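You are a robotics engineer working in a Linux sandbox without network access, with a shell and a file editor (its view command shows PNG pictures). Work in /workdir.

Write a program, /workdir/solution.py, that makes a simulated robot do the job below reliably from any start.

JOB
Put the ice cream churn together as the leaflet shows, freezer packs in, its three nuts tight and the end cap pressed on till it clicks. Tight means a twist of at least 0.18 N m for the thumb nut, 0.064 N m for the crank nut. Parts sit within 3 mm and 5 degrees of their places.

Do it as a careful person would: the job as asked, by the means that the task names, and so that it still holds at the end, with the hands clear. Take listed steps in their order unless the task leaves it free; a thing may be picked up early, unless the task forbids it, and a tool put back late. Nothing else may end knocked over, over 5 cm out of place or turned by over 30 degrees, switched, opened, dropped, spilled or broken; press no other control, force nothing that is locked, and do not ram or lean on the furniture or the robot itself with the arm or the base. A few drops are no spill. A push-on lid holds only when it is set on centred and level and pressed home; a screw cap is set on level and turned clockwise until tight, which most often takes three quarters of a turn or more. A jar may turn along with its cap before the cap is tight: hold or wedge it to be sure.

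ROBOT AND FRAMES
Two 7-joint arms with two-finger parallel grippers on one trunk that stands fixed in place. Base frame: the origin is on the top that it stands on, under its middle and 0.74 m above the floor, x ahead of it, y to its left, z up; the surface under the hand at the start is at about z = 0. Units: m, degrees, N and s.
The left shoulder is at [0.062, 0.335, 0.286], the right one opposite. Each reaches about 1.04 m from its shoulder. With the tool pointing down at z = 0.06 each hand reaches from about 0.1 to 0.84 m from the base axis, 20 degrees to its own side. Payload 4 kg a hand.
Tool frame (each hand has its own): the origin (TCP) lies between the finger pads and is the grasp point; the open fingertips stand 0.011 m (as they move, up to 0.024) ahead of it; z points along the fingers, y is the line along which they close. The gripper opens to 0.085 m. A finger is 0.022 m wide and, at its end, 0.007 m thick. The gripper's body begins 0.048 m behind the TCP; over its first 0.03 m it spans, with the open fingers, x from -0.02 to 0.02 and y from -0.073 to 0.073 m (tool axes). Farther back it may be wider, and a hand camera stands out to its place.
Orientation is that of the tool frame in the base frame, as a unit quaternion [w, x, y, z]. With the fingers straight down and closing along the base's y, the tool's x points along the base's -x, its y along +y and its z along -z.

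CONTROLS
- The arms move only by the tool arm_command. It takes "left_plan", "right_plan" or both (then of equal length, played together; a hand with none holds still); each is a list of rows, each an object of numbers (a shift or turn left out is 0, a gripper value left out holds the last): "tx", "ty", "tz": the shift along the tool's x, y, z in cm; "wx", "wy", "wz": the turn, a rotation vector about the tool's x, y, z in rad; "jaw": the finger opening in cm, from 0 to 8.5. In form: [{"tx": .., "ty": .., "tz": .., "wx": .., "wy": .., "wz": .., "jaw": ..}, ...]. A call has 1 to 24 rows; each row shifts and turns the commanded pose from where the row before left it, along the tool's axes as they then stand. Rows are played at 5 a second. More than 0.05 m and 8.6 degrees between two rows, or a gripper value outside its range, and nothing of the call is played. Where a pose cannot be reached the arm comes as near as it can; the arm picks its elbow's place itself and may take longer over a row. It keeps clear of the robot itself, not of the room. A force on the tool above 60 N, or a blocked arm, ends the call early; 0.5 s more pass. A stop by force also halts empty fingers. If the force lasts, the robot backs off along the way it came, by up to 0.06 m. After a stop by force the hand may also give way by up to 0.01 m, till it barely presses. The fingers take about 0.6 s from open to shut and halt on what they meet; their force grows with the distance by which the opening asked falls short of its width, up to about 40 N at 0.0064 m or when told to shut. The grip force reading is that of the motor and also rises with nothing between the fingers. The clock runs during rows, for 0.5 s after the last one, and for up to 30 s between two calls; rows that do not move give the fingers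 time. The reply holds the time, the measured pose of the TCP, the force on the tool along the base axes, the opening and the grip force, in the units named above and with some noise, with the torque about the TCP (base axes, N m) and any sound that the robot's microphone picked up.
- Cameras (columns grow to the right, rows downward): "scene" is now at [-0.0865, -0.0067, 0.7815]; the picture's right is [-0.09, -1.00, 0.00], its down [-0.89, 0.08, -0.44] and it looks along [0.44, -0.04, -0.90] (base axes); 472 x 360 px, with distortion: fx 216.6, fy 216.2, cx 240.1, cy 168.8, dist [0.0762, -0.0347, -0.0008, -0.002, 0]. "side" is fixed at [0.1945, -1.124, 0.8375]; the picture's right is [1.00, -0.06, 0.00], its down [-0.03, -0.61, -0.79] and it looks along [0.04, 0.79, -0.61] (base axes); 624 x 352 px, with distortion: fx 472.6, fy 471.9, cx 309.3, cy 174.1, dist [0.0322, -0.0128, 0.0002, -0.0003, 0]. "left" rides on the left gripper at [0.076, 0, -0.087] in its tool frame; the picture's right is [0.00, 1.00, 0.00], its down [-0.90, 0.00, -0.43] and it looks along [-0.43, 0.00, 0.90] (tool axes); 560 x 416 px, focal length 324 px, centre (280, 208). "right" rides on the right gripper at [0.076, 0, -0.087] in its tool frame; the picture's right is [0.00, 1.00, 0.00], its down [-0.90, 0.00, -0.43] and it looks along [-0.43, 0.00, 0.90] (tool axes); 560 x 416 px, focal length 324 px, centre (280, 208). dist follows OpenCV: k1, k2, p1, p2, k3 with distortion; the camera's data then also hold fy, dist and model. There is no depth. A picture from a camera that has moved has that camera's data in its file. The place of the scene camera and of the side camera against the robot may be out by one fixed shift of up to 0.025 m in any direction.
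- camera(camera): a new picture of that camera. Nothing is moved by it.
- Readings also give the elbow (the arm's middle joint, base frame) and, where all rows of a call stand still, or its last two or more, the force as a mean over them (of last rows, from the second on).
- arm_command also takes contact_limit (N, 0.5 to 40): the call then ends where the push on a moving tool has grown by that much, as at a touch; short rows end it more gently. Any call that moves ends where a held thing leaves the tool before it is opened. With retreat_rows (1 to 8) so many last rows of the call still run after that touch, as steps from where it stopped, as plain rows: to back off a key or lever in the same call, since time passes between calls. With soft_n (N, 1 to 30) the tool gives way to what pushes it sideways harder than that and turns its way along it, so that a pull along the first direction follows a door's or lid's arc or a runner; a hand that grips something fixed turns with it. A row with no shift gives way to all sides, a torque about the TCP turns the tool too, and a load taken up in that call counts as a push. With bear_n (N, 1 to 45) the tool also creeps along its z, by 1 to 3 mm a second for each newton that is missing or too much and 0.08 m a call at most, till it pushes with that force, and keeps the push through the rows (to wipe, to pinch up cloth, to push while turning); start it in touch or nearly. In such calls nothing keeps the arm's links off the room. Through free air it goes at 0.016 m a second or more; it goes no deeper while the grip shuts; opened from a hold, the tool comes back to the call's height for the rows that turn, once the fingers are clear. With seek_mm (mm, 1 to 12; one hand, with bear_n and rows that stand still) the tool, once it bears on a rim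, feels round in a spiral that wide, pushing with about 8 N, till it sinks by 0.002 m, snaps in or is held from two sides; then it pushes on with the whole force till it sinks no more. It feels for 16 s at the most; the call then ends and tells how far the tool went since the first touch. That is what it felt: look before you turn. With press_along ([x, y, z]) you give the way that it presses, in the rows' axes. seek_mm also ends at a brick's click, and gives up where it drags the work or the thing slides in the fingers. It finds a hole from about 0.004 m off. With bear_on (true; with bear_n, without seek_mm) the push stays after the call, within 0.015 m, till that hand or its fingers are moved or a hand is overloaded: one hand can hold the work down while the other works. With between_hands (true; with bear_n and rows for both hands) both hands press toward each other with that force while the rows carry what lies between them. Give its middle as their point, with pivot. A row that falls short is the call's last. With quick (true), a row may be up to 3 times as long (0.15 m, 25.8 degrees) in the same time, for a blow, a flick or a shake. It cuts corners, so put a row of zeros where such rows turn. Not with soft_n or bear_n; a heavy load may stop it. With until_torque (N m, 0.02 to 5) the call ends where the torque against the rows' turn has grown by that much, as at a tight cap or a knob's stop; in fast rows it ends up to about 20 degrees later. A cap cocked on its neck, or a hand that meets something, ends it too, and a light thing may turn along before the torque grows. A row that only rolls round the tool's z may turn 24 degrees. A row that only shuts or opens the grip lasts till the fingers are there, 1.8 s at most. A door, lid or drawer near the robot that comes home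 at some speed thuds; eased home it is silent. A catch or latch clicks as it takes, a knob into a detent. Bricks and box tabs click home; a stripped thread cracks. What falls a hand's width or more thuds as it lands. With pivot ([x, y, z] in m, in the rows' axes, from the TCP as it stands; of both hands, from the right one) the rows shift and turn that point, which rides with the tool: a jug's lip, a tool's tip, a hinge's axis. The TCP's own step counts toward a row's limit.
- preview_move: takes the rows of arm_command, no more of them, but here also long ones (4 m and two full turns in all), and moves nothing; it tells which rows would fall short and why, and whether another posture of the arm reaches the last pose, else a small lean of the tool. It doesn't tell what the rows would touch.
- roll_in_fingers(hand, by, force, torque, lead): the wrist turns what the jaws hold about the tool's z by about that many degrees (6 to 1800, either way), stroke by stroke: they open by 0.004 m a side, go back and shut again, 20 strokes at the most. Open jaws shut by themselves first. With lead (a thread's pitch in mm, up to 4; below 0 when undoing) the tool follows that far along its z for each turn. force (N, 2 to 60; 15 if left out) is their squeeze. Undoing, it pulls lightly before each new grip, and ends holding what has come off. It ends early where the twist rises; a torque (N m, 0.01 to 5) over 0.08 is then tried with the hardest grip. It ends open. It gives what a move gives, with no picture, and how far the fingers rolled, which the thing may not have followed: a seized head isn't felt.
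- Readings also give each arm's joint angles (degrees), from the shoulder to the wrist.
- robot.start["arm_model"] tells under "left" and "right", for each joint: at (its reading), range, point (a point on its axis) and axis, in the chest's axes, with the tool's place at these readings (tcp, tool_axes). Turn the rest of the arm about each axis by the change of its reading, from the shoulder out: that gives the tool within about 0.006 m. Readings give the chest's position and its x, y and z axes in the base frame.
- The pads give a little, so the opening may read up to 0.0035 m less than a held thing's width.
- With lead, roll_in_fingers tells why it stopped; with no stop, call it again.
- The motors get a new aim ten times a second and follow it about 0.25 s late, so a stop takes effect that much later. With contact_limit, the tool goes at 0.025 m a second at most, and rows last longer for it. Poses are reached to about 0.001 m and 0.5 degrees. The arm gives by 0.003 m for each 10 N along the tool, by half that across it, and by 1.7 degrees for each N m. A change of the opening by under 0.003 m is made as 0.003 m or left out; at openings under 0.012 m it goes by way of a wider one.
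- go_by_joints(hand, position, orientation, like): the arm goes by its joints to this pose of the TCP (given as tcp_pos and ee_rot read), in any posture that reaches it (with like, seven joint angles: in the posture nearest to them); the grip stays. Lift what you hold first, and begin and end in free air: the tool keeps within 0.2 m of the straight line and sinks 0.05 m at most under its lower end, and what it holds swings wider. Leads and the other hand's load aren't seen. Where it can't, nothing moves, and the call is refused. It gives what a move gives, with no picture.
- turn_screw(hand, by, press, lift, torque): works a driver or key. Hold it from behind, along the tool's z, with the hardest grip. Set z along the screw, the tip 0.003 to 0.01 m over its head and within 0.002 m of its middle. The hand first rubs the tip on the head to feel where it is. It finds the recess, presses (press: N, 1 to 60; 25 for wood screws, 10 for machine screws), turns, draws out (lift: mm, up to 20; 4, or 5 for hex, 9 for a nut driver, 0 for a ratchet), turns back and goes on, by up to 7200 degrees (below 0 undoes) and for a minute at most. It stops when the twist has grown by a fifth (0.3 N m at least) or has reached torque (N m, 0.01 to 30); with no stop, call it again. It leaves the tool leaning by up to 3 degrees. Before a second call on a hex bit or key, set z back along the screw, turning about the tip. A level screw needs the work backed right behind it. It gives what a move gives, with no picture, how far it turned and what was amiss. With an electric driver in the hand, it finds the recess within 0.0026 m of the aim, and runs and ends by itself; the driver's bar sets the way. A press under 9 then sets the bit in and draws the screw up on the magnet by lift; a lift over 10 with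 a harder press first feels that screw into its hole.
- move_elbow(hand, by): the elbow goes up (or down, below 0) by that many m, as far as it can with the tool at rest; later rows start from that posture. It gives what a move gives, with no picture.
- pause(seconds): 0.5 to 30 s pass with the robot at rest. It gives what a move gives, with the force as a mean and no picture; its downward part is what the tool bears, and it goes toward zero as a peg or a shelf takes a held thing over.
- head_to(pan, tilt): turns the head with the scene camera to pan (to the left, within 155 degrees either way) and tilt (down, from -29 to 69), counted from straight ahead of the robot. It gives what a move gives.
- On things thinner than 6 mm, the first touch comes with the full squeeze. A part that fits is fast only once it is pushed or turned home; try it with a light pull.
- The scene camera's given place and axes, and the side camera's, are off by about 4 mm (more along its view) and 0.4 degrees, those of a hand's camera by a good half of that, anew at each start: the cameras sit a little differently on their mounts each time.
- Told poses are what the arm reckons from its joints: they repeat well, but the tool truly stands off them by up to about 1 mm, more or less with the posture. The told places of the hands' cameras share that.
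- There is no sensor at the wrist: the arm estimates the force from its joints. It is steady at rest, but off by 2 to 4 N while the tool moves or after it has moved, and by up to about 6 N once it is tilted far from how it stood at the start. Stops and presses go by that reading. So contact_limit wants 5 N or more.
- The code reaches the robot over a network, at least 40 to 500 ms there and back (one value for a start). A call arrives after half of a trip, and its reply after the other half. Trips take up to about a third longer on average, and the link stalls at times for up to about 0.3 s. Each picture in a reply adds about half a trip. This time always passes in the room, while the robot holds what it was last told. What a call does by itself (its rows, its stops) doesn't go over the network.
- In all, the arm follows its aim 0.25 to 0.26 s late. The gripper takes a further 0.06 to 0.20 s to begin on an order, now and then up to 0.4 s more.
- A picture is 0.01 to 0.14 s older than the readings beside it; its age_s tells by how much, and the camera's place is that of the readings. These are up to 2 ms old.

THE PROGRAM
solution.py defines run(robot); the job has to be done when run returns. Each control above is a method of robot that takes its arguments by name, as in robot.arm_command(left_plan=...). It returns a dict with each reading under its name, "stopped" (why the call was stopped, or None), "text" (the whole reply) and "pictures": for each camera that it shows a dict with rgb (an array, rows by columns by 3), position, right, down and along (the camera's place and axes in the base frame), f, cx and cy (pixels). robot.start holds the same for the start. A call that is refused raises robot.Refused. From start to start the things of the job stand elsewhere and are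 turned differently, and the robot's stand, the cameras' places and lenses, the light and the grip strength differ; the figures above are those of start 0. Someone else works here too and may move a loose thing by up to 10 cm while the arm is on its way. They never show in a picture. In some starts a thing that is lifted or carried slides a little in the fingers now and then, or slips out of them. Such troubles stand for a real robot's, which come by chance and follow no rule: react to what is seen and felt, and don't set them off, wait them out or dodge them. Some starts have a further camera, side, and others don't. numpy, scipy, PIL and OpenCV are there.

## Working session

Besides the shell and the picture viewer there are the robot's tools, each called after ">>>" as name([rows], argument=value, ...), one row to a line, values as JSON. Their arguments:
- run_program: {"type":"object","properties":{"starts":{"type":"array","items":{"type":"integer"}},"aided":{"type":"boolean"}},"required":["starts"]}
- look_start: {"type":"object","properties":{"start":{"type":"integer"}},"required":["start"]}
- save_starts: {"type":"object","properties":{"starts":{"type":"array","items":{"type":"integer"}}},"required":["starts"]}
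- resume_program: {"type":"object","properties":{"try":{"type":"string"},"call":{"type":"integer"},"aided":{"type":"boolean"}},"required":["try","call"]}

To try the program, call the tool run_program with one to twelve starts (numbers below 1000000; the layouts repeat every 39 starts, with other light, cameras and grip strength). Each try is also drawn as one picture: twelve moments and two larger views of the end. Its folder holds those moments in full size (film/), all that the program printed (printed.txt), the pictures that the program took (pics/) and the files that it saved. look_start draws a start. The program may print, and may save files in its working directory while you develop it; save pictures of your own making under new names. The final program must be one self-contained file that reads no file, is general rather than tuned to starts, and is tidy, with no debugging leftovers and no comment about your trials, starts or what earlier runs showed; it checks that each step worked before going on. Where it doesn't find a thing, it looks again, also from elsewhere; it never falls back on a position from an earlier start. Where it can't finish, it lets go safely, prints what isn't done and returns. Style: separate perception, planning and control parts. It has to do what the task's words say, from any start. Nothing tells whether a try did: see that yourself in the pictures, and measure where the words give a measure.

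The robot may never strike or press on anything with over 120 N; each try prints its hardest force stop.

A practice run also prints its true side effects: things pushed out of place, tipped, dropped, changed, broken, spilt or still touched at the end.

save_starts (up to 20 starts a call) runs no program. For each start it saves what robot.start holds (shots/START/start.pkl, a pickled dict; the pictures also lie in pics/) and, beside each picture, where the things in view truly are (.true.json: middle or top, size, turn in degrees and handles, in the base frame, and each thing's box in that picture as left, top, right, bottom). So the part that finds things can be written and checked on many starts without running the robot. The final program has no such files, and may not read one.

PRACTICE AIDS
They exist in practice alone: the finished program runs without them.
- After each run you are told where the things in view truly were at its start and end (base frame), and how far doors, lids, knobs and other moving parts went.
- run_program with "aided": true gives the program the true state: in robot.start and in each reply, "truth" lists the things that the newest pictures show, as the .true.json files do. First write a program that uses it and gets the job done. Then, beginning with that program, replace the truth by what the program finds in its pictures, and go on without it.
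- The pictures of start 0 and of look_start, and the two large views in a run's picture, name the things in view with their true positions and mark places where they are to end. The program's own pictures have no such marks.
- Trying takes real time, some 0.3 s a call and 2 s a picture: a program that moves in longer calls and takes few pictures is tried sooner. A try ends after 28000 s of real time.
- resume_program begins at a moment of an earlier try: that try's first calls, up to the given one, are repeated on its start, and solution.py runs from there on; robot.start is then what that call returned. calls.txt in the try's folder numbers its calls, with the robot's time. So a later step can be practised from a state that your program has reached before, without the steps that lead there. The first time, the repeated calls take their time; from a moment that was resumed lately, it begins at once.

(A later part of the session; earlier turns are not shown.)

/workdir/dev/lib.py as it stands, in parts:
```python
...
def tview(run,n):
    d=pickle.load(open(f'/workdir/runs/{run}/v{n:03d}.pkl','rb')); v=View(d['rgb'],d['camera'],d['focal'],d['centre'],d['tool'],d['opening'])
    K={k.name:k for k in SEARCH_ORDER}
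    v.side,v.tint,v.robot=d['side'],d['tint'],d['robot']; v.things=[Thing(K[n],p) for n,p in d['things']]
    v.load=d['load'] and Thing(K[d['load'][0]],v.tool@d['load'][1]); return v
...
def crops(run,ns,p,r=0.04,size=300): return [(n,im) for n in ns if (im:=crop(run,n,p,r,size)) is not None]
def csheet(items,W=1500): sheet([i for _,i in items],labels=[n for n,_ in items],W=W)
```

```bash
cd /workdir; cat src/40_find.py src/45_scene.py
```

```text
# ======================================================================================
# Perception: finding things by colour, outline and edges
# ======================================================================================

def ramp(values, start, end):
    return np.clip((values - start) / (end - start), 0, 1)


def neutral(a, b):
    return ramp(a + b, -0.14, -0.28) * ramp(a + b, -0.8, -0.65)


COLOURS = {
    "wood": lambda a, b, light, dip: ramp(np.hypot(a + 0.03, b), 0.2, 0.13),
    "print": lambda a, b, light, dip: ramp(np.hypot(a + 0.03, b), 0.13, 0.2),
    "plywood": lambda a, b, light, dip: ramp(a - b, -0.035, -0.07)
    * ramp(np.hypot(a, b), 0.2, 0.14),
    "grey": lambda a, b, light, dip: neutral(a, b),
    "pale": lambda a, b, light, dip: neutral(a, b) * ramp(light, -0.7, -0.3),
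    "black": lambda a, b, light, dip: neutral(a - 0.08, b) * ramp(light, -0.2, -0.5)
    * ramp(dip, 0.15, 0.4),
    "brown": lambda a, b, light, dip: ramp(1.5 * a - 0.5 * b, 0.05, 0.11) * ramp(a - b, 0.3, 0.2)
    * ramp(dip, 0.0, 0.15),
    "red": lambda a, b, light, dip: ramp(a - b, 0.2, 0.4),
    "yellow": lambda a, b, light, dip: ramp(b - a, 0.22, 0.42) * ramp(a, -0.3, -0.2),
    "green": lambda a, b, light, dip: ramp(a, -0.25, -0.45) * ramp(b - 0.25 * a, -0.04, 0.06),
    "blue": lambda a, b, light, dip: ramp(a + b, -0.5, -0.75) * ramp(b - 0.25 * a, -0.16, -0.24),
    "teal": lambda a, b, light, dip: ramp(a, -0.35, -0.5)
    * ramp(abs(b - 0.25 * a + 0.11), 0.11, 0.07),
}


def tones(rgb):
    """Red against green, green against blue and brightness, all as logarithms."""
    logs = np.log(cv2.GaussianBlur(rgb.astype(np.float32), (0, 0), 0.6) + 4)
    return cv2.transform(logs, np.float32([[1, -1, 0], [0, 1, -1], [1 / 3, 1 / 3, 1 / 3]]))


def table_tint(views):
    """The commonest warm tint in pictures of the table, which sets a camera's white balance."""
    tints = np.concatenate([tones(view.rgb)[::4, ::4, :2].reshape(-1, 2) for view in views])
    counts, a, b = np.histogram2d(*tints.T, bins=50, range=[(0.1, 0.45), (0.1, 0.45)])
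    row, column = np.unravel_index(cv2.GaussianBlur(counts, (0, 0), 2).argmax(), counts.shape)
    return np.median(tints[np.linalg.norm(tints - [a[row], b[column]], axis=1) < 0.04], axis=0)


@lru_cache(maxsize=60)
def colour_map(view, colour):
    """How much each pixel of a view has a colour, from 0 to 1, measured against the table."""
    a, b, light = cv2.split(tones(view.rgb) - np.float32([*view.tint, 0]))
    wood = np.hypot(a + 0.04, b) < 0.1
    light -= np.median(light[wood] if wood.mean() > 0.02 else light)
    width = int(0.035 * view.focal / max(view.eye[2] - 0.02, 0.1)) | 1
    dip = cv2.morphologyEx(light, cv2.MORPH_BLACKHAT, np.ones((width, width), np.uint8))
    return COLOURS[colour](a, b, light, dip).astype(np.float32)


def fill_hulls(size, outlines):
    mask = np.zeros(size, np.uint8)
    for outline in outlines:
        corners = (np.clip(outline, -30000, 30000) * 16).astype(np.int32)
        cv2.fillConvexPoly(mask, cv2.convexHull(corners), 1, shift=4)
    return mask


def piece_ahead(view, hull):
    """The piece of a convex point set that lies in front of a camera."""
    depth = view.local(hull)[:, 2] - 0.02
    front, back = np.nonzero(np.outer(depth > 0, depth <= 0))
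    share = depth[front] / (depth[front] - depth[back])
    return np.r_[hull[depth > 0], hull[front] + share[:, None] * (hull[back] - hull[front])]


def silhouette(view, hulls, grow=0):
    """Mask of convex point sets in a view."""
    pieces = [piece_ahead(view, hull) for hull in hulls]
    mask = fill_hulls(view.rgb.shape[:2], [view.project(piece) for piece in pieces if len(piece)])
    return cv2.dilate(mask, np.ones((2 * grow + 1, 2 * grow + 1), np.uint8))


def hulls_of(shape, pose):
    return [apply(pose, hull) for hull in shape.hulls]


class Grid:
    """Square cells in a level plane about a middle point; columns run along x and rows along y."""

    def __init__(self, middle, half, cell):
        counts = np.ceil(np.broadcast_to(half, 2) / cell).astype(int)
        self.cell, self.size = cell, tuple(2 * counts[::-1] + 1)
        self.corner = np.array(middle, float) - np.r_[counts * cell, 0]

    def point(self, row, column):
        return self.corner + np.array([column, row, 0]) * self.cell

    def peak(self, values):
        return self.point(*np.unravel_index(values.argmax(), values.shape))

    def _mapping(self, view):
        rays = view.camera[:3, :3].T @ np.c_[np.eye(3)[:, :2] * self.cell, self.corner - view.eye]
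        return np.r_[rays[:2] * view.focal + np.outer(view.centre, rays[2]), rays[2:]]

    def sample(self, view, image):
        """An image of a view, laid onto the plane."""
        return cv2.warpPerspective(image, self._mapping(view), self.size[::-1],
                                   flags=cv2.INTER_LINEAR | cv2.WARP_INVERSE_MAP)

    def show(self, view, values):
        """Values of the cells as they appear in a view."""
        return cv2.warpPerspective(values, self._mapping(view), view.rgb.shape[1::-1])

    def shadow(self, hulls, eye):
        """The cells that convex point sets cover as seen from the eye."""
        rays = [hull - eye for hull in hulls]
        cast = [eye + ray * (self.corner[2] - eye[2]) / np.minimum(ray[:, 2:], -0.02)
                for ray in rays]
        return fill_hulls(self.size, [(hull - self.corner)[:, :2] / self.cell for hull in cast])


class Evidence:
    """Where a colour shows in some views, within the table and beside known bodies."""

    def __init__(self, colour, views, hulls, grid, table):
        self.views = list(views)
        self.open = {view: (grid.show(view, table) > silhouette(view, hulls + view.robot, 2))
                     .astype(np.float32) for view in views}
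        self.colour = {view: colour_map(view, colour) * self.open[view] for view in views}

    def share(self, grid):
        """For each cell, the share of the views that show the colour there."""
        seen = sum(grid.sample(view, self.open[view]) for view in self.views)
        return sum(grid.sample(view, self.colour[view]) for view in self.views) / (seen + 0.3)

    def best_views(self, points, count):
        """The nearest views among those that show most of the points."""
        def merit(view):
            pixels = view.project(points)
            column, row = pixels[view.frames(pixels)].astype(int).T
            distance = np.linalg.norm(points.mean(0) - view.eye)
            return self.open[view][row, column].sum() / len(points) / distance
        merits = {view: merit(view) for view in self.views}
        ranked = sorted(self.views, key=merits.get, reverse=True)
        return [view for view in ranked[:count] if merits[view] > 0.15 * merits[ranked[0]]]

    def match(self, patch, pose, views):
        """How well a patch is filled with the colour, less how much spills round it."""
        totals = np.zeros((2, 2))
        for view in views:
            inside = silhouette(view, hulls_of(patch, pose))
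            near, far = (cv2.dilate(inside, np.ones((n, n), np.uint8)) for n in (3, 9))
            for total, mask in zip(totals, (inside > 0, far > near)):
                seen = max(self.open[view][mask].sum(), 0.5 * mask.sum())
                total += self.colour[view][mask].sum(), seen
        filled, spilt = totals[:, 0] / (totals[:, 1] + 15)
        return filled - spilt


def colour_share(kind, pose, view):
    """The share of a kind's outline at a pose that has its colour in a view."""
    inside = silhouette(view, hulls_of(kind.patch, pose))
    return (colour_map(view, kind.colour) * inside).sum() / max(inside.sum(), 1)


def wrong_end(kind, pose, views):
    """A penalty if a part with one closed end does not show its dark hole as its pose says."""
    disc = np.array([(x, y, 0) for x in range(-5, 6) for y in range(-5, 6) if x * x + y * y < 28])
    misfits = []
    for view in views if kind in (CAP, CRANK_NUT) else []:
        facing = unit(view.eye - pose[:3, 3]) @ pose[:3, 2]
        pixels = view.project(apply(pose, disc * MM + (facing > 0) * kind.shape.high[2] * UP))
        if abs(facing) > 0.35 and gap(view.camera, pose) < 0.35 and view.frames(pixels).all():
            light = cv2.remap(view.rgb, np.float32([pixels]), None, cv2.INTER_LINEAR).mean(2) + 4
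            evenness = np.divide(*np.percentile(light, [10, 80]))
            misfits.append(ramp(evenness, 0.6, 0.4 if facing > 0 else 0.8))
    return 0.15 * sum(misfits) / max(len(misfits), 1)


def doubt(kind, pose, views):
    """What speaks against a pose; a collar neck up also shows all lines of an upright one."""
    neck_up = kind in (THUMB_NUT, BUSHING) and tilt_of(pose) > 150
    return (-0.02 if neck_up else 0.02 * tilt_of(pose) / 90) + wrong_end(kind, pose, views)


@dataclass(eq=False)
class Thing:
    kind: Kind
    pose: np.ndarray
    score: float = 0.0

    @property
    def body(self):
        return self.kind.shape, self.pose

    @property
    def middle(self):
        return apply(self.pose, self.kind.shape.middle)


@lru_cache(maxsize=None)
def attitudes(kind):
    """The rotations in which a kind is looked for."""
    step = 15 if kind.shape.radius < 0.08 else 6
    found = []
    for rest in kind.rests:
        period = 360 if abs(rest[2, 2]) < 0.999 else 360 // kind.turns if kind.turns else 1
        found += [turn("z", yaw) @ rest for yaw in range(0, period, step if kind.turns else 20)]
    return found


def leaning_poses():
    """Poses in the tub of a shaft with its foot on the socket, in the can or beside the can."""
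    for foot, height, rim, offsets in ((0, 25, 37, (0,)), (28, 16, 37, range(120, 241, 30)),
                                       (62, FLOOR, 79, range(-75, 76, 25))):
        for angle, offset in itertools.product(range(0, 360, 15), offsets):
            start = foot * heading_vector(angle + offset) + height * UP
            axis = rim * heading_vector(angle) + 128 * UP - start
            lean = turn("z", bearing(axis)) @ turn("y", angle_between(axis, UP))
            yield metres(shift(*start) @ lean)


def lowest(shape, pose):
    return apply(pose, shape.corners)[:, 2].min()


def set_on(shape, pose, level):
    return raised(pose, level - lowest(shape, pose))


def centred(shape, attitude, point):
    """The pose of a shape in an attitude with its middle at a point."""
    return shift(*point - apply(attitude, shape.middle)) @ attitude


def guess_poses(kind, evidence, spot, level):
    """Poses near a spot, best first, in which the kind's outline covers the most of its colour."""
    patch = kind.patch
    slack = 0.01 + 0.8 * np.linalg.norm((patch.high - patch.low)[:2]) / 2
    cell = np.clip(patch.radius / 25, 0.8 * MM, 4 * MM)
    views = evidence.best_views(spot + 0.5 * np.r_[np.eye(3), -np.eye(3)] * slack, 3)
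    if not views:
        return []
    stamp = Grid(spot, 1.2 * patch.radius, cell)
    window = Grid(spot, 1.2 * patch.radius + slack, cell)
    fields = [window.sample(view, evidence.colour[view] - 0.4 * evidence.open[view])
              for view in views]
    guesses = []
    for attitude in attitudes(kind):
        pose = set_on(kind.shape, centred(patch, attitude, spot), level)
        hulls = hulls_of(patch, pose)
        votes = sum(cv2.matchTemplate(values, stamp.shadow(hulls, view.eye).astype(np.float32),
                                      cv2.TM_CCORR) for view, values in zip(views, fields))
        offset = window.peak(votes) - stamp.corner
        guesses.append((votes.max(), shift(*offset) @ pose))
    return [pose for _, pose in sorted(guesses, key=lambda guess: -guess[0])]


class Scene:
    """What is known to be on the table."""

    MIDDLE, HALF = np.array([0.32, 0.0, 0.0]), np.array([0.42, 0.9])
    SURE, LIKELY = 0.5, 0.42

    def __init__(self):
        self.things, self.clutter, self.ghosts = [], [], []
        self.grid = Grid(self.MIDDLE, self.HALF, 3 * MM)
        self.table = np.ones(self.grid.size, np.uint8)

    def all_of(self, *kinds):
        return [thing for thing in self.things if thing.kind in kinds]

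    @property
    def wall(self):
        """How far ahead the wall is, before which the leaflet stands."""
        return min((leaflet.middle[0] + 0.09 for leaflet in self.all_of(LEAFLET)), default=0.7)

    def floor(self, points):
        """Height of the table or of a board under points."""
        heights = np.zeros(points.shape[:-1])
        for board in self.all_of(*BOARDS):
            local = apply(inverse(board.pose), points)[..., :2]
            heights[(abs(local) < board.kind.shape.high[:2]).all(-1)] = BOARD * MM
        return heights

    def is_level(self, point, radius):
        """Whether no edge of a board runs within radius of a point."""
        ring = np.array([heading_vector(angle) for angle in range(0, 360, 30)])
        return np.ptp(self.floor(point + radius * ring)) == 0

    def on_table(self, point, radius):
        """Whether the table goes on for radius all round a point."""
        ring = point + radius * np.array([heading_vector(angle) for angle in range(0, 360, 45)])
        cells = ((ring - self.grid.corner)[:, 1::-1] / self.grid.cell).astype(int)
        inside = (cells >= 0).all() and (cells < self.grid.size).all()
        return inside and self.table[tuple(cells.T)].all()

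    def evidence(self, colour, views):
        """Evidence of a colour beside the known things; a board hides only other boards."""
        hulls = [hull for thing in self.things
                 for hull in hulls_of(*thing.body)[thing.kind in BOARDS and colour != "plywood":]]
        return Evidence(colour, views, hulls + self.clutter, self.grid, self.table)

    def outline_table(self, views):
        """Find how far the table goes and where cloth lies on it."""
        wood = (self.evidence("wood", views).share(self.grid) > 0.6).astype(np.uint8)
        wood = cv2.morphologyEx(wood, cv2.MORPH_OPEN, np.ones((9, 9), np.uint8))
        hull = fill_hulls(self.grid.size, [np.argwhere(wood)[:, ::-1]])
        self.table = cv2.erode(hull, np.ones((5, 5), np.uint8))
        cloth = (self.evidence("teal", views).share(self.grid) > 0.45).astype(np.uint8)
        cloth = cv2.dilate(cv2.erode(cloth, np.ones((9, 9), np.uint8)), np.ones((13, 13), np.uint8))
        for outline in cv2.findContours(cloth, cv2.RETR_EXTERNAL, cv2.CHAIN_APPROX_SIMPLE)[0]:
            foot = np.array([self.grid.point(row, column) for column, row in outline[:, 0]])
            self.clutter.append(np.r_[foot, 0.8 * foot + 0.2 * foot.mean(0) + 0.04 * UP])

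    def spots(self, kind, evidence, near, reach):
        """Likely places of a kind: where its colour shows from all sides at its height."""
        patch, cell = kind.patch, self.grid.cell
        size = np.clip(np.sort(np.ptp(patch.hulls[0], axis=0))[1], 0.015, 0.2) / cell
        allowed, apart = self.table, int(size + patch.radius / cell / 2)
        if near is not None:
            centre = ((near - self.grid.corner)[:2] / cell).astype(int).tolist()
            allowed = allowed & cv2.circle(0 * allowed, centre, int(reach / cell), 1, -1)
        found = []
        for height in {round(apply(set_on(kind.shape, rest, 0.004), patch.middle)[2] / 0.015)
                       for rest in kind.rests}:
            grid = Grid(self.MIDDLE + 0.015 * height * UP, self.HALF, cell)
            share = evidence.share(grid) ** 2
            blobs = cv2.GaussianBlur(share, (0, 0), size / 4)
            blobs = (blobs - 0.7 * kind.loose * cv2.blur(share, (int(3 * size),) * 2)) * allowed
            for _ in range(5):
                row, column = np.unravel_index(blobs.argmax(), blobs.shape)
                found.append((blobs[row, column], grid.point(row, column)))
                cv2.circle(blobs, (int(column), int(row)), apart, 0, -1)
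        found.sort(key=lambda spot: -spot[0])
        spots = []
        for value, point in found:
            if value > max(0.2 * found[0][0], 0.02) and all(
                    np.linalg.norm(point - other) > 0.02 for other in spots):
                spots.append(point)
        return spots[:6]

    def settle(self, shape, pose):
        """The pose in which a shape comes to rest if it only tips and sinks."""
        centre = apply(pose, shape.centre)
        points = apply(pose, np.r_[shape.corners, shape.surface]) - centre
        points = points[points[:, 2] < points[:, 2].min() + 0.022]
        points = points[::len(points) // 900 + 1]
        axes = np.array([heading_vector(angle) for angle in range(0, 360, 15)] + [np.zeros(3)])
        tip, step = np.eye(3), np.radians(2)
        for _ in range(40):
            tips = Rotation.from_rotvec(axes * step).as_matrix() @ tip
            moved = points @ tips.transpose(0, 2, 1)
            heights = (self.floor(centre + moved) - moved[..., 2]).max(1)
            if heights.min() < heights[-1] - 1e-6:
                tip = tips[heights.argmin()]
            elif (step := step / 2) < 0.002:
                break
        pose = make_pose(tip, np.r_[centre[:2], heights.min()]) @ shift(*-centre) @ pose
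        return levelled(pose) if tilt_of(pose) < 2 else pose

    def resting(self, kind, pose):
        """Distinct poses near a given one in which a thing can rest."""
        if not kind.loose or kind is TUB:
            return [set_on(kind.shape, levelled(pose), 0)]
        poses = [set_on(kind.shape, levelled(pose), perch * MM) for perch in kind.perches
                 if tilt_of(pose) < 20]
        level = self.is_level(apply(pose, kind.shape.middle), kind.shape.radius + 0.004)
        for x, y in [(0, 0)] + [(3, 3), (-3, 3), (3, -3), (-3, -3)] * (not level):
            rest = self.settle(kind.shape, shift(x * MM, y * MM) @ pose)
            rest = shift(-x * MM, -y * MM) @ rest
            if all(abs(rest - other)[2] @ [10, 10, 0, 400] > 1 for other in poses):
                poses.append(rest)
        return poses

    def judge(self, kind, pose, evidence, views, spread):
        """Fit a thing to the views and give it a score for its colour and its edges."""
        blockers = [thing.body for thing in self.things
                    if thing.kind.loose and gap(thing.pose, pose) < 0.25]
        fit = fit_shape(kind.shape, pose, views, spread, blockers)
        mirrors = kind is SHAFT and tilt_of(pose) < 60
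        match = max(evidence.match(kind.patch, fit.pose, views), mirrors * fit.support)
        return Thing(kind, fit.pose, np.sqrt(match * fit.support) - doubt(kind, fit.pose, views))

    def refine(self, kind, pose, evidence, views):
        """The thing that fits the views best near a pose; resting poses are preferred."""
        slack = np.clip(kind.shape.radius / 15, 3 * MM, 8 * MM)
        lean = np.clip(0.3 / kind.shape.radius, 2, 10)
        spin = min(lean, 8) if kind.turns or tilt_of(pose) > 10 else 0.01
        free = self.judge(kind, pose, evidence, views, freedom(slack, slack, lean, spin))
        low = lowest(kind.shape, free.pose)
        propped = low > (-3 * MM if tilt_of(free.pose) > 4 else self.floor(free.middle) + 4 * MM)
        options = [free] if propped and kind.loose and kind is not TUB and len(views) > 1 else []
        starts = [free.pose, pose] if tilt_of(pose) < 1 and tilt_of(free.pose) > 5 else [free.pose]
        for rest in [rest for start in starts for rest in self.resting(kind, start)]:
            loose = 0.01 if tilt_of(rest) < 1 else 1
            spread = freedom(slack, loose * 0.7 * MM, loose * 2, spin)
            options.append(self.judge(kind, rest, evidence, views, spread))
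            options[-1].score += 0.03
        return max(options, key=lambda option: option.score)

    def guesses(self, kind, evidence, near, reach):
        """Rough poses for a kind, each with the views that show it best."""
        guesses, spots = [], self.spots(kind, evidence, near, reach)
        if kind is TUB:
            poses = [shift(*(a + b)[:2] / 2) @ turn("z", bearing(a - b))
                     for a, b in itertools.combinations(spots, 2)
                     if abs(np.linalg.norm(a - b) - gap(*STUDS) * MM) < 0.03]
            return [(pose, evidence.best_views(apply(pose, kind.shape.coarse), 3))
                    for pose in poses]
        for spot in spots:
            level = self.floor(spot) * kind.loose
            poses = guess_poses(kind, evidence, spot, level)
            if poses and not kind.loose:
                poses = guess_poses(kind, evidence, apply(poses[0], kind.patch.middle), level)
            kept = []
            for pose in poses:
                alike = sum(np.allclose(pose[2, :3], other[2, :3]) for other in kept)
                if alike < 2 and not (kind is SHAFT and tilt_of(pose) < 20):
                    kept.append(pose)
            for pose in kept[:7]:
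                if views := evidence.best_views(apply(pose, kind.patch.surface[::20]), 3):
                    match = evidence.match(kind.patch, pose, views) - 0.04 * tilt_of(pose) / 90
                    guesses.append((match, pose, views))
        guesses.sort(key=lambda guess: -guess[0])
        return [guess[1:] for guess in guesses[:6] if guess[0] > max(0.6 * guesses[0][0], 0.15)]

    def shaft_in(self, tub, evidence):
        """The best sighting of a shaft that has fallen into a tub and leans on a rim."""
        views = sorted(evidence.views, key=lambda view: angle_between(
            view.camera[:3, 2], tub.middle - view.eye))[:3]
        spread = freedom(4 * MM, 3 * MM, 3, 3)
        options = sorted((self.judge(SHAFT, tub.pose @ pose, evidence, views, spread)
                          for pose in leaning_poses()), key=lambda option: -option.score)
        best = max((self.judge(SHAFT, option.pose, evidence, views, spread)
                    for option in options[:5]), key=lambda option: option.score)
        return replace(best, score=best.score - 0.06)

    def find(self, kind, views, near=None, reach=0.13):
        """The best sighting of a thing of a kind that is not among the known ones, or None."""
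        evidence = self.evidence(kind.colour, views)
        guesses = self.guesses(kind, evidence, near, reach)
        for board in self.all_of(PACK_BOARD) * (kind is SHAFT):
            pose = raised(board.pose @ metres(STAND), kind.perches[0] * MM)
            guesses.append((pose, evidence.best_views(apply(pose, kind.shape.surface[::20]), 3)))
        sightings = [self.refine(kind, pose, evidence, seen) for pose, seen in guesses if seen]
        if kind is SHAFT and all(thing.score < 0.6 for thing in sightings):
            sightings += [self.shaft_in(tub, evidence) for tub in self.all_of(TUB)]
        for thing, ghost in itertools.product(sightings, self.ghosts):
            if ghost.kind is kind and np.linalg.norm(ghost.middle - thing.middle) < 0.015:
                thing.score -= 0.1
        return max(sightings, key=lambda thing: thing.score, default=None)

    def stock(self, views):
        """Add all that the views show and that is not known yet; doubtful things go last."""
        for least in (0.55, self.LIKELY):
            for kind in SEARCH_ORDER:
                for _ in range(kind.count - len(self.all_of(kind))):
                    thing = self.find(kind, views)
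                    small = kind.shape.radius < 0.05
                    if not thing or thing.score < (least if small else self.LIKELY):
                        break
                    self.things.append(thing)
        for board, bridge in itertools.product(self.all_of(BRIDGE_BOARD), self.all_of(BRIDGE)):
            if apply(inverse(board.pose), bridge.middle)[1] < 0:
                board.pose = board.pose @ turn("z", 180)

    def tumbled(self, thing, evidence, views):
        """A compact thing in the attitude that fits the views best at its place."""
        kind, level = thing.kind, self.floor(thing.middle)
        poses = [set_on(kind.shape, centred(kind.shape, attitude, thing.middle), level)
                 for attitude in attitudes(kind)]
        spread = freedom(2.5 * MM, 1 * MM, 4, 8)
        options = sorted((self.judge(kind, pose, evidence, views, spread) for pose in poses),
                         key=lambda option: -option.score)
        best = max((self.refine(kind, option.pose, evidence, views) for option in options[:3]),
                   key=lambda option: option.score)
        return best if best.score > thing.score + 0.02 else thing

    def update(self, thing, views, reach=0.13):
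        """Look for a known thing at its pose, then round it; returns whether it was seen."""
        self.things.remove(thing)
        evidence = self.evidence(thing.kind.colour, views)
        seen = self.refine(thing.kind, thing.pose, evidence, views)
        if seen.score < 0.62 or gap(seen.pose, thing.pose) > 4 * MM:
            other = self.find(thing.kind, views, thing.middle, reach)
            seen = other if other and other.score > seen.score else seen
        if thing.kind.compact:
            seen = self.tumbled(seen, evidence, views)
        self.things.append(thing)
        expected = np.linalg.norm(seen.middle - thing.middle) < 4 * MM
        if seen.score < (self.LIKELY if expected else self.SURE):
            return False
        thing.pose, thing.score = seen.pose, seen.score
        return True


def fit_in_hand(kind, hold, pose, view, blockers):
    """Fit a gripped part, which can have slid and swung between the pads."""
    axes = view.tool[:3, :3]
    pivot = apply(pose, kind.shape.middle if kind.compact else np.array(hold.point) * MM)
    free_spin = kind.turns and (len(hold.azimuths) > 4 or kind is BRIDGE)
    angles = np.radians([0.5, 0.8 if kind is CRANK else 3, 2 if free_spin else 0.2])

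    def fit(swung, wider):
        start = shift(*pivot) @ nudge(np.r_[0, 0, 0, np.radians(swung) * axes[:, 1]])
        start = start @ shift(*-pivot) @ pose
        lever = apply(start, kind.shape.middle) - pivot
        spins = np.c_[axes[:, :2], start[:3, 2]] * angles
        spread = np.block([[axes * [2 * MM, 0.3 * MM, 2 * MM], np.cross(spins.T, lever).T],
                           [np.zeros((3, 3)), spins]])
        found = fit_shape(kind.shape, start, [view], wider * spread, blockers)
        return replace(found, support=found.support - wrong_end(kind, found.pose, [view]))

    best = fit(0, 1)
    others = [fit(0, 3)]
    if kind.compact:
        others += [fit(swung, 2) for swung in range(20, 360, 20)]
    elif max(best.support, others[0].support) < 0.58:
        others += [fit(swung, 2) for swung in (12, -12, 24, -24, 36, -36, 48, -48)]
    other = max(others, key=lambda other: other.support)
    return other if other.support > best.support + 0.06 else best
```

```bash
cd /workdir/dev; export OMP_NUM_THREADS=1 OPENBLAS_NUM_THREADS=1; cat > t209.py <<'E'
from lib import *
run='032_start209'
csheet(crops(run,range(93,125),[0.42,0.19,0.01],0.12,360),W=1500)
v=tview(run,100)
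for t in v.things: print(t.kind.name,t.middle*1000)
E
python t209.py
```

```text
tub [297.6486  56.8509  83.9942]
leaflet [661.6789  60.5138 129.5   ]
pack board [339.3954 340.4809  16.5   ]
bridge board [ 319.8807 -223.3114    8.9999]
crank nut [ 426.977  -323.0091   16.6634]
crank [ 323.3959 -376.1633   32.0067]
bushing [ 464.9883 -379.3446    9.0085]
crank grip [ 496.8668 -319.5423   22.5099]
end cap [ 184.2593 -284.1082   15.1072]
can [298.2154  57.433   70.997 ]
shaft [297.5536  57.818  106.9948]
paddle [298.2724  57.7337  48.9946]
paddle [298.2376  57.8862  76.9946]
paddle [298.0493  57.7147 104.9946]
lid [298.5414  57.6786 134.997 ]
freezer pack [343.133  13.987  67.241]
freezer pack [340.5121 102.3365  67.2433]
freezer pack [252.1626  99.7156  67.2473]
freezer pack [254.7835  11.3661  67.245 ]
bridge [298.2326  56.526  153.4945]
thumb nut [300.736  -47.1053 164.2915]
```

View /workdir/tmp/m.png

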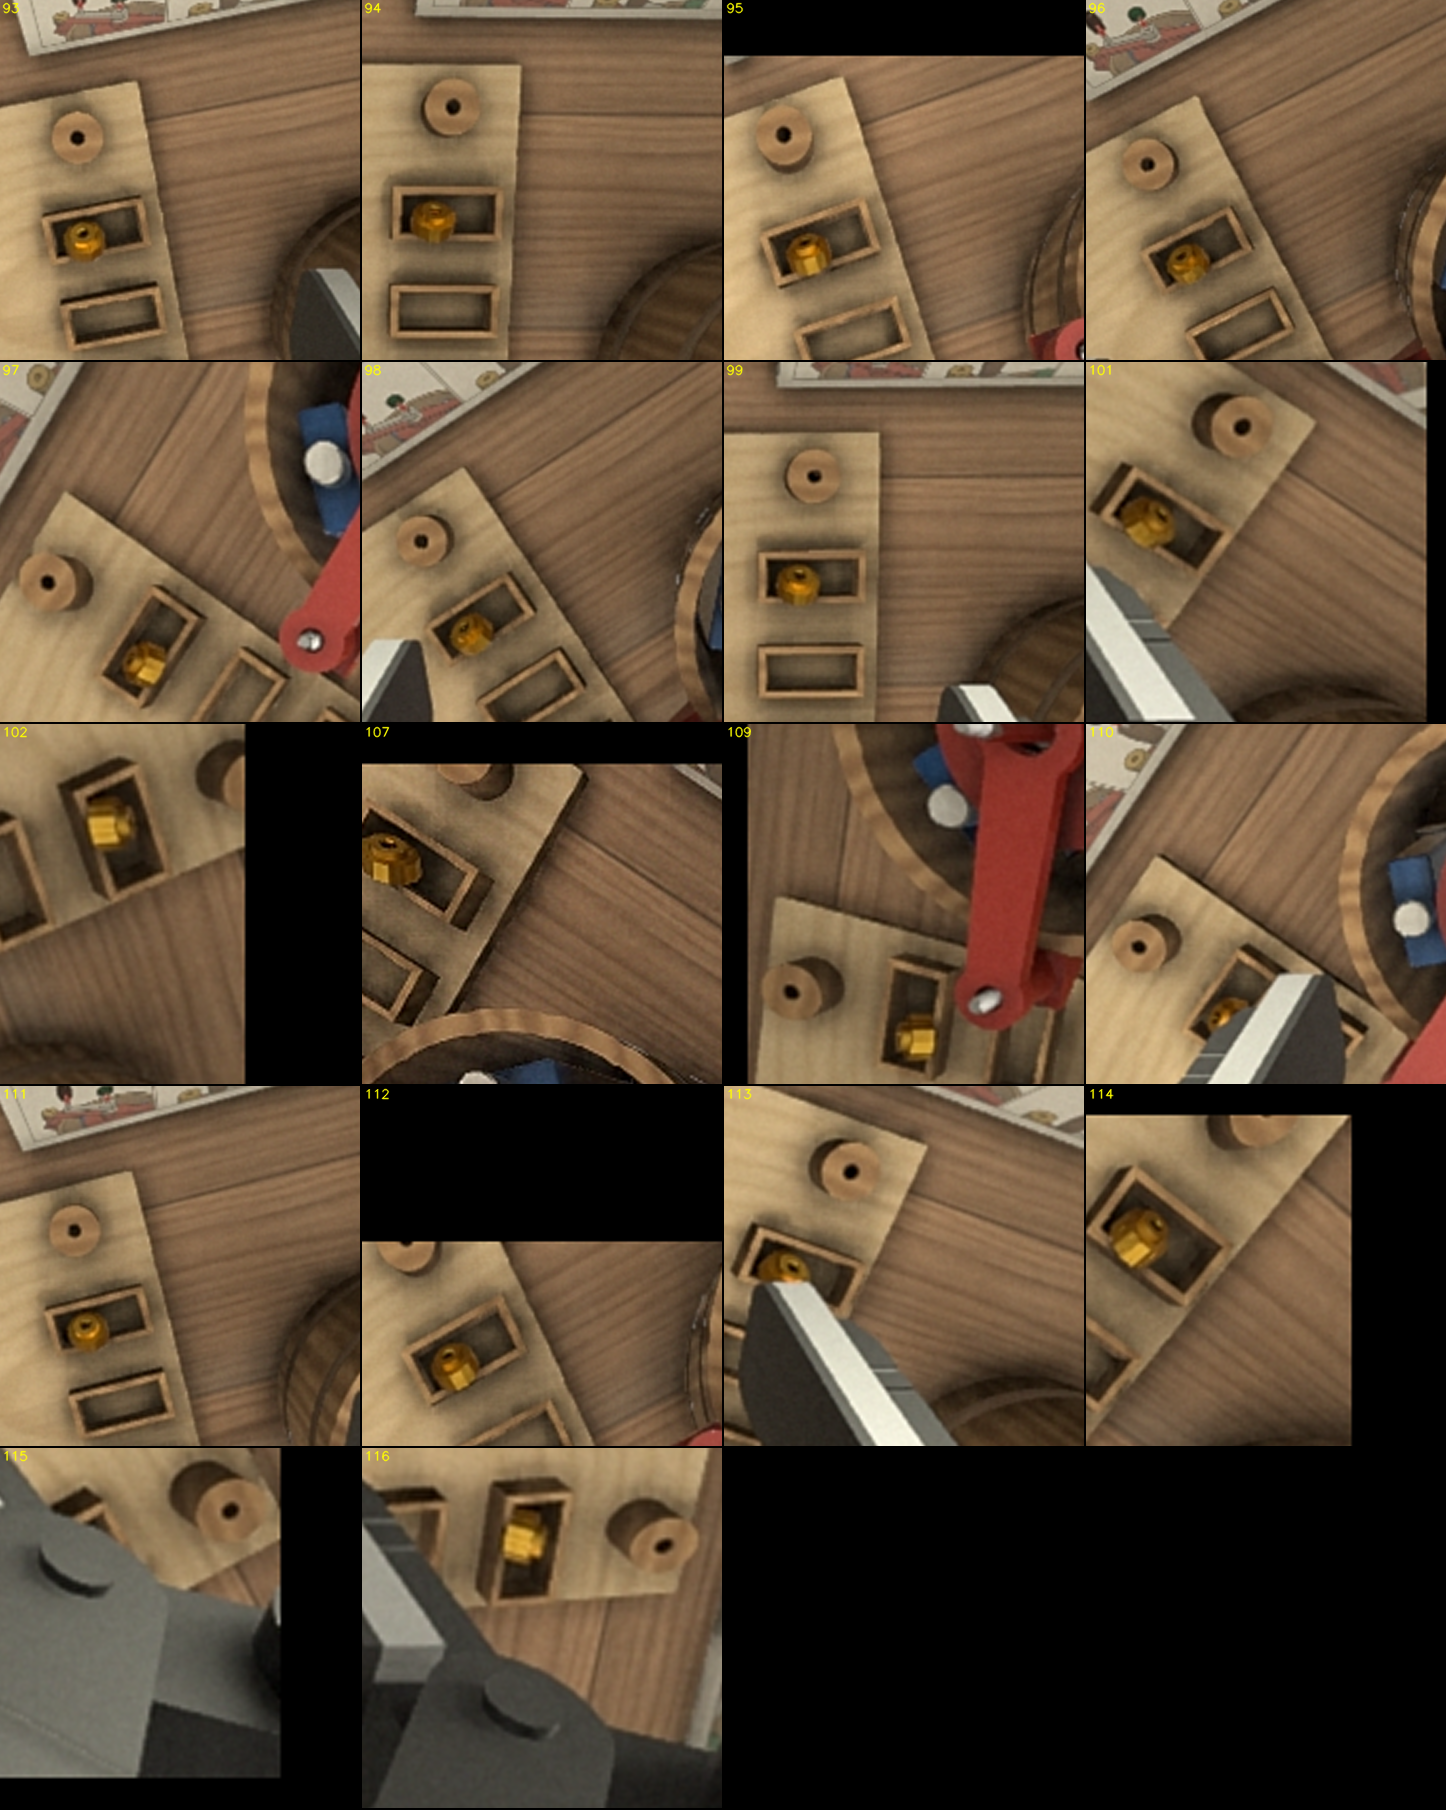

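```bash
cd /workdir; ls runs | sed 's/_start.*//' | uniq -c | tail -16; for r in runs/019_* runs/027_* runs/030_* runs/031_* runs/032_*; do awk -v r=$(basename $r) '/^== step/{st=$3} /left the tool/{how=$3} /TROUBLE.*slipped/{printf "%s step %s %s %s %s (%s)\n", r, st, $2, $5,$6, how; w=1; how=""; next} w&&/found|nowhere|dropped/{print "      " substr($0,1,90); w=0}' $r/log.txt; done | paste - - | cut -c1-150
```

```text
     12 017
     12 018
     12 019
      1 020
      1 021
      1 022
      1 023
      1 024
      1 025
     12 026
     12 027
      1 028
      1 029
     12 030
     12 031
     12 032
019_start86 step 11 239 bridge slipped (arm_)	        found v49 bridge [336.4 -202.2 22.0] tilt 7.95e-05 0.79
019_start88 step 2 58 shaft slipped (go_b)	        found v50 shaft [466.2 36.0 101.0] tilt 0.00014 0.507
019_start89 step 10 226 freezer pack (arm_)	        found v46 freezer pack [347.6 274.9 14.4] tilt 88.4 0.829
019_start89 step 14 417 bushing slipped (go_b)	        TROUBLE 492 v115 the bushing is nowhere to be seen
019_start91 step 10 233 freezer pack (arm_)	        found v46 freezer pack [477.2 30.0 26.9] tilt 89.9 0.726
019_start92 step 12 301 thumb nut (arm_)	        found v56 thumb nut [348.8 402.4 20.7] tilt 89.7 0.774
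019_start93 step 18 617 end cap (arm_)	        found v115 end cap [218.8 -103.1 17.1] tilt 22.5 0.624
027_start127 step 10 245 freezer pack (arm_)	        found v48 freezer pack [550.9 325.0 54.8] tilt 0.000126 0.665
027_start127 step 11 285 bridge slipped (arm_)	        TROUBLE 355 v83 the bridge is nowhere to be seen
027_start145 step 12 303 thumb nut (go_b)	        found v54 thumb nut [81.6 145.7 7.0] tilt 0.000104 0.855
027_start155 step 10 263 freezer pack (arm_)	        found v55 freezer pack [449.4 14.2 27.0] tilt 90.2 0.736
027_start155 step 16 509 crank grip (arm_)	        found v98 crank grip [536.4 -501.9 11.7] tilt 90.7 0.702
030_start124 step 17 462 crank nut (arm_)	        TROUBLE 536 v111 the crank nut is nowhere to be seen
030_start126 step 8 197 freezer pack (arm_)	        found v42 freezer pack [280.9 148.4 62.8] tilt 0.000199 0.506
030_start126 step 10 255 freezer pack (arm_)	        found v53 freezer pack [454.6 29.0 10.1] tilt 90 0.786
030_start135 step 6 140 lid slipped (arm_)	        found v33 lid [265.8 165.1 19.0] tilt 3.41e-05 0.891
030_start135 step 15 390 crank slipped (arm_)	        found v78 crank [297.2 -454.4 40.0] tilt 7.14e-05 0.827
030_start139 step 10 237 freezer pack (arm_)	        found v47 freezer pack [405.0 32.0 10.2] tilt 89.7 0.743
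031_start157 step 12 298 thumb nut (go_b)	        found v56 thumb nut [315.9 484.9 15.0] tilt 3.51e-05 0.865
031_start157 step 13 365 thumb nut (go_b)	        found v71 thumb nut [389.7 128.4 6.9] tilt 180 0.884
031_start157 step 13 405 thumb nut (go_b)	        TROUBLE 477 v111 the thumb nut is nowhere to be seen
031_start177 step 12 282 thumb nut (go_b)	        found v52 thumb nut [395.2 77.3 7.0] tilt 6.24e-05 0.917
031_start183 step 8 188 freezer pack (arm_)	        found v41 freezer pack [379.2 554.6 62.8] tilt 1.47e-05 0.724
031_start183 step 9 227 freezer pack (arm_)	        found v49 freezer pack [314.0 550.1 62.8] tilt 3.28e-05 0.732
031_start185 step 1 36 can slipped (arm_)	        found v17 can [380.9 323.8 67.0] tilt 9.74e-05 0.903
032_start201 step 6 141 lid slipped (arm_)	        found v34 lid [210.6 152.5 19.0] tilt 5.2e-05 0.946
032_start201 step 6 159 lid slipped (arm_)	        found v39 lid [210.3 153.4 19.0] tilt 3.85e-05 0.949
032_start201 step 14 371 bushing slipped (go_b)	        found v78 bushing [496.0 -364.5 9.0] tilt 1.79e-05 0.883
032_start203 step 15 389 crank slipped (go_b)	        found v77 crank [321.2 -347.5 40.0] tilt 0.000102 0.81
032_start209 step 5 144 paddle slipped (arm_)	        found v37 paddle [311.2 -521.7 14.0] tilt 1.68e-05 0.838
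032_start209 step 8 232 freezer pack (arm_)	        found v53 freezer pack [220.5 250.5 62.8] tilt 0.000293 0.552
032_start209 step 12 351 thumb nut (go_b)	        found v73 thumb nut [512.6 286.3 6.9] tilt 180 0.88
032_start209 step 13 445 thumb nut (arm_)	        found v88 thumb nut [450.3 411.1 20.7] tilt 89.7 0.812
032_start209 step 13 477 thumb nut (go_b)	        TROUBLE 548 v124 the thumb nut is nowhere to be seen
032_start218 step 9 202 freezer pack (arm_)	        found v42 freezer pack [316.3 266.6 62.8] tilt 0.000185 0.645
032_start218 step 13 362 thumb nut (arm_)	        found v71 thumb nut [369.4 320.4 15.0] tilt 2.55e-05 0.906
032_start229 step 15 377 crank slipped (arm_)	        found v75 crank [316.2 -396.0 40.0] tilt 4.89e-05 0.835
```

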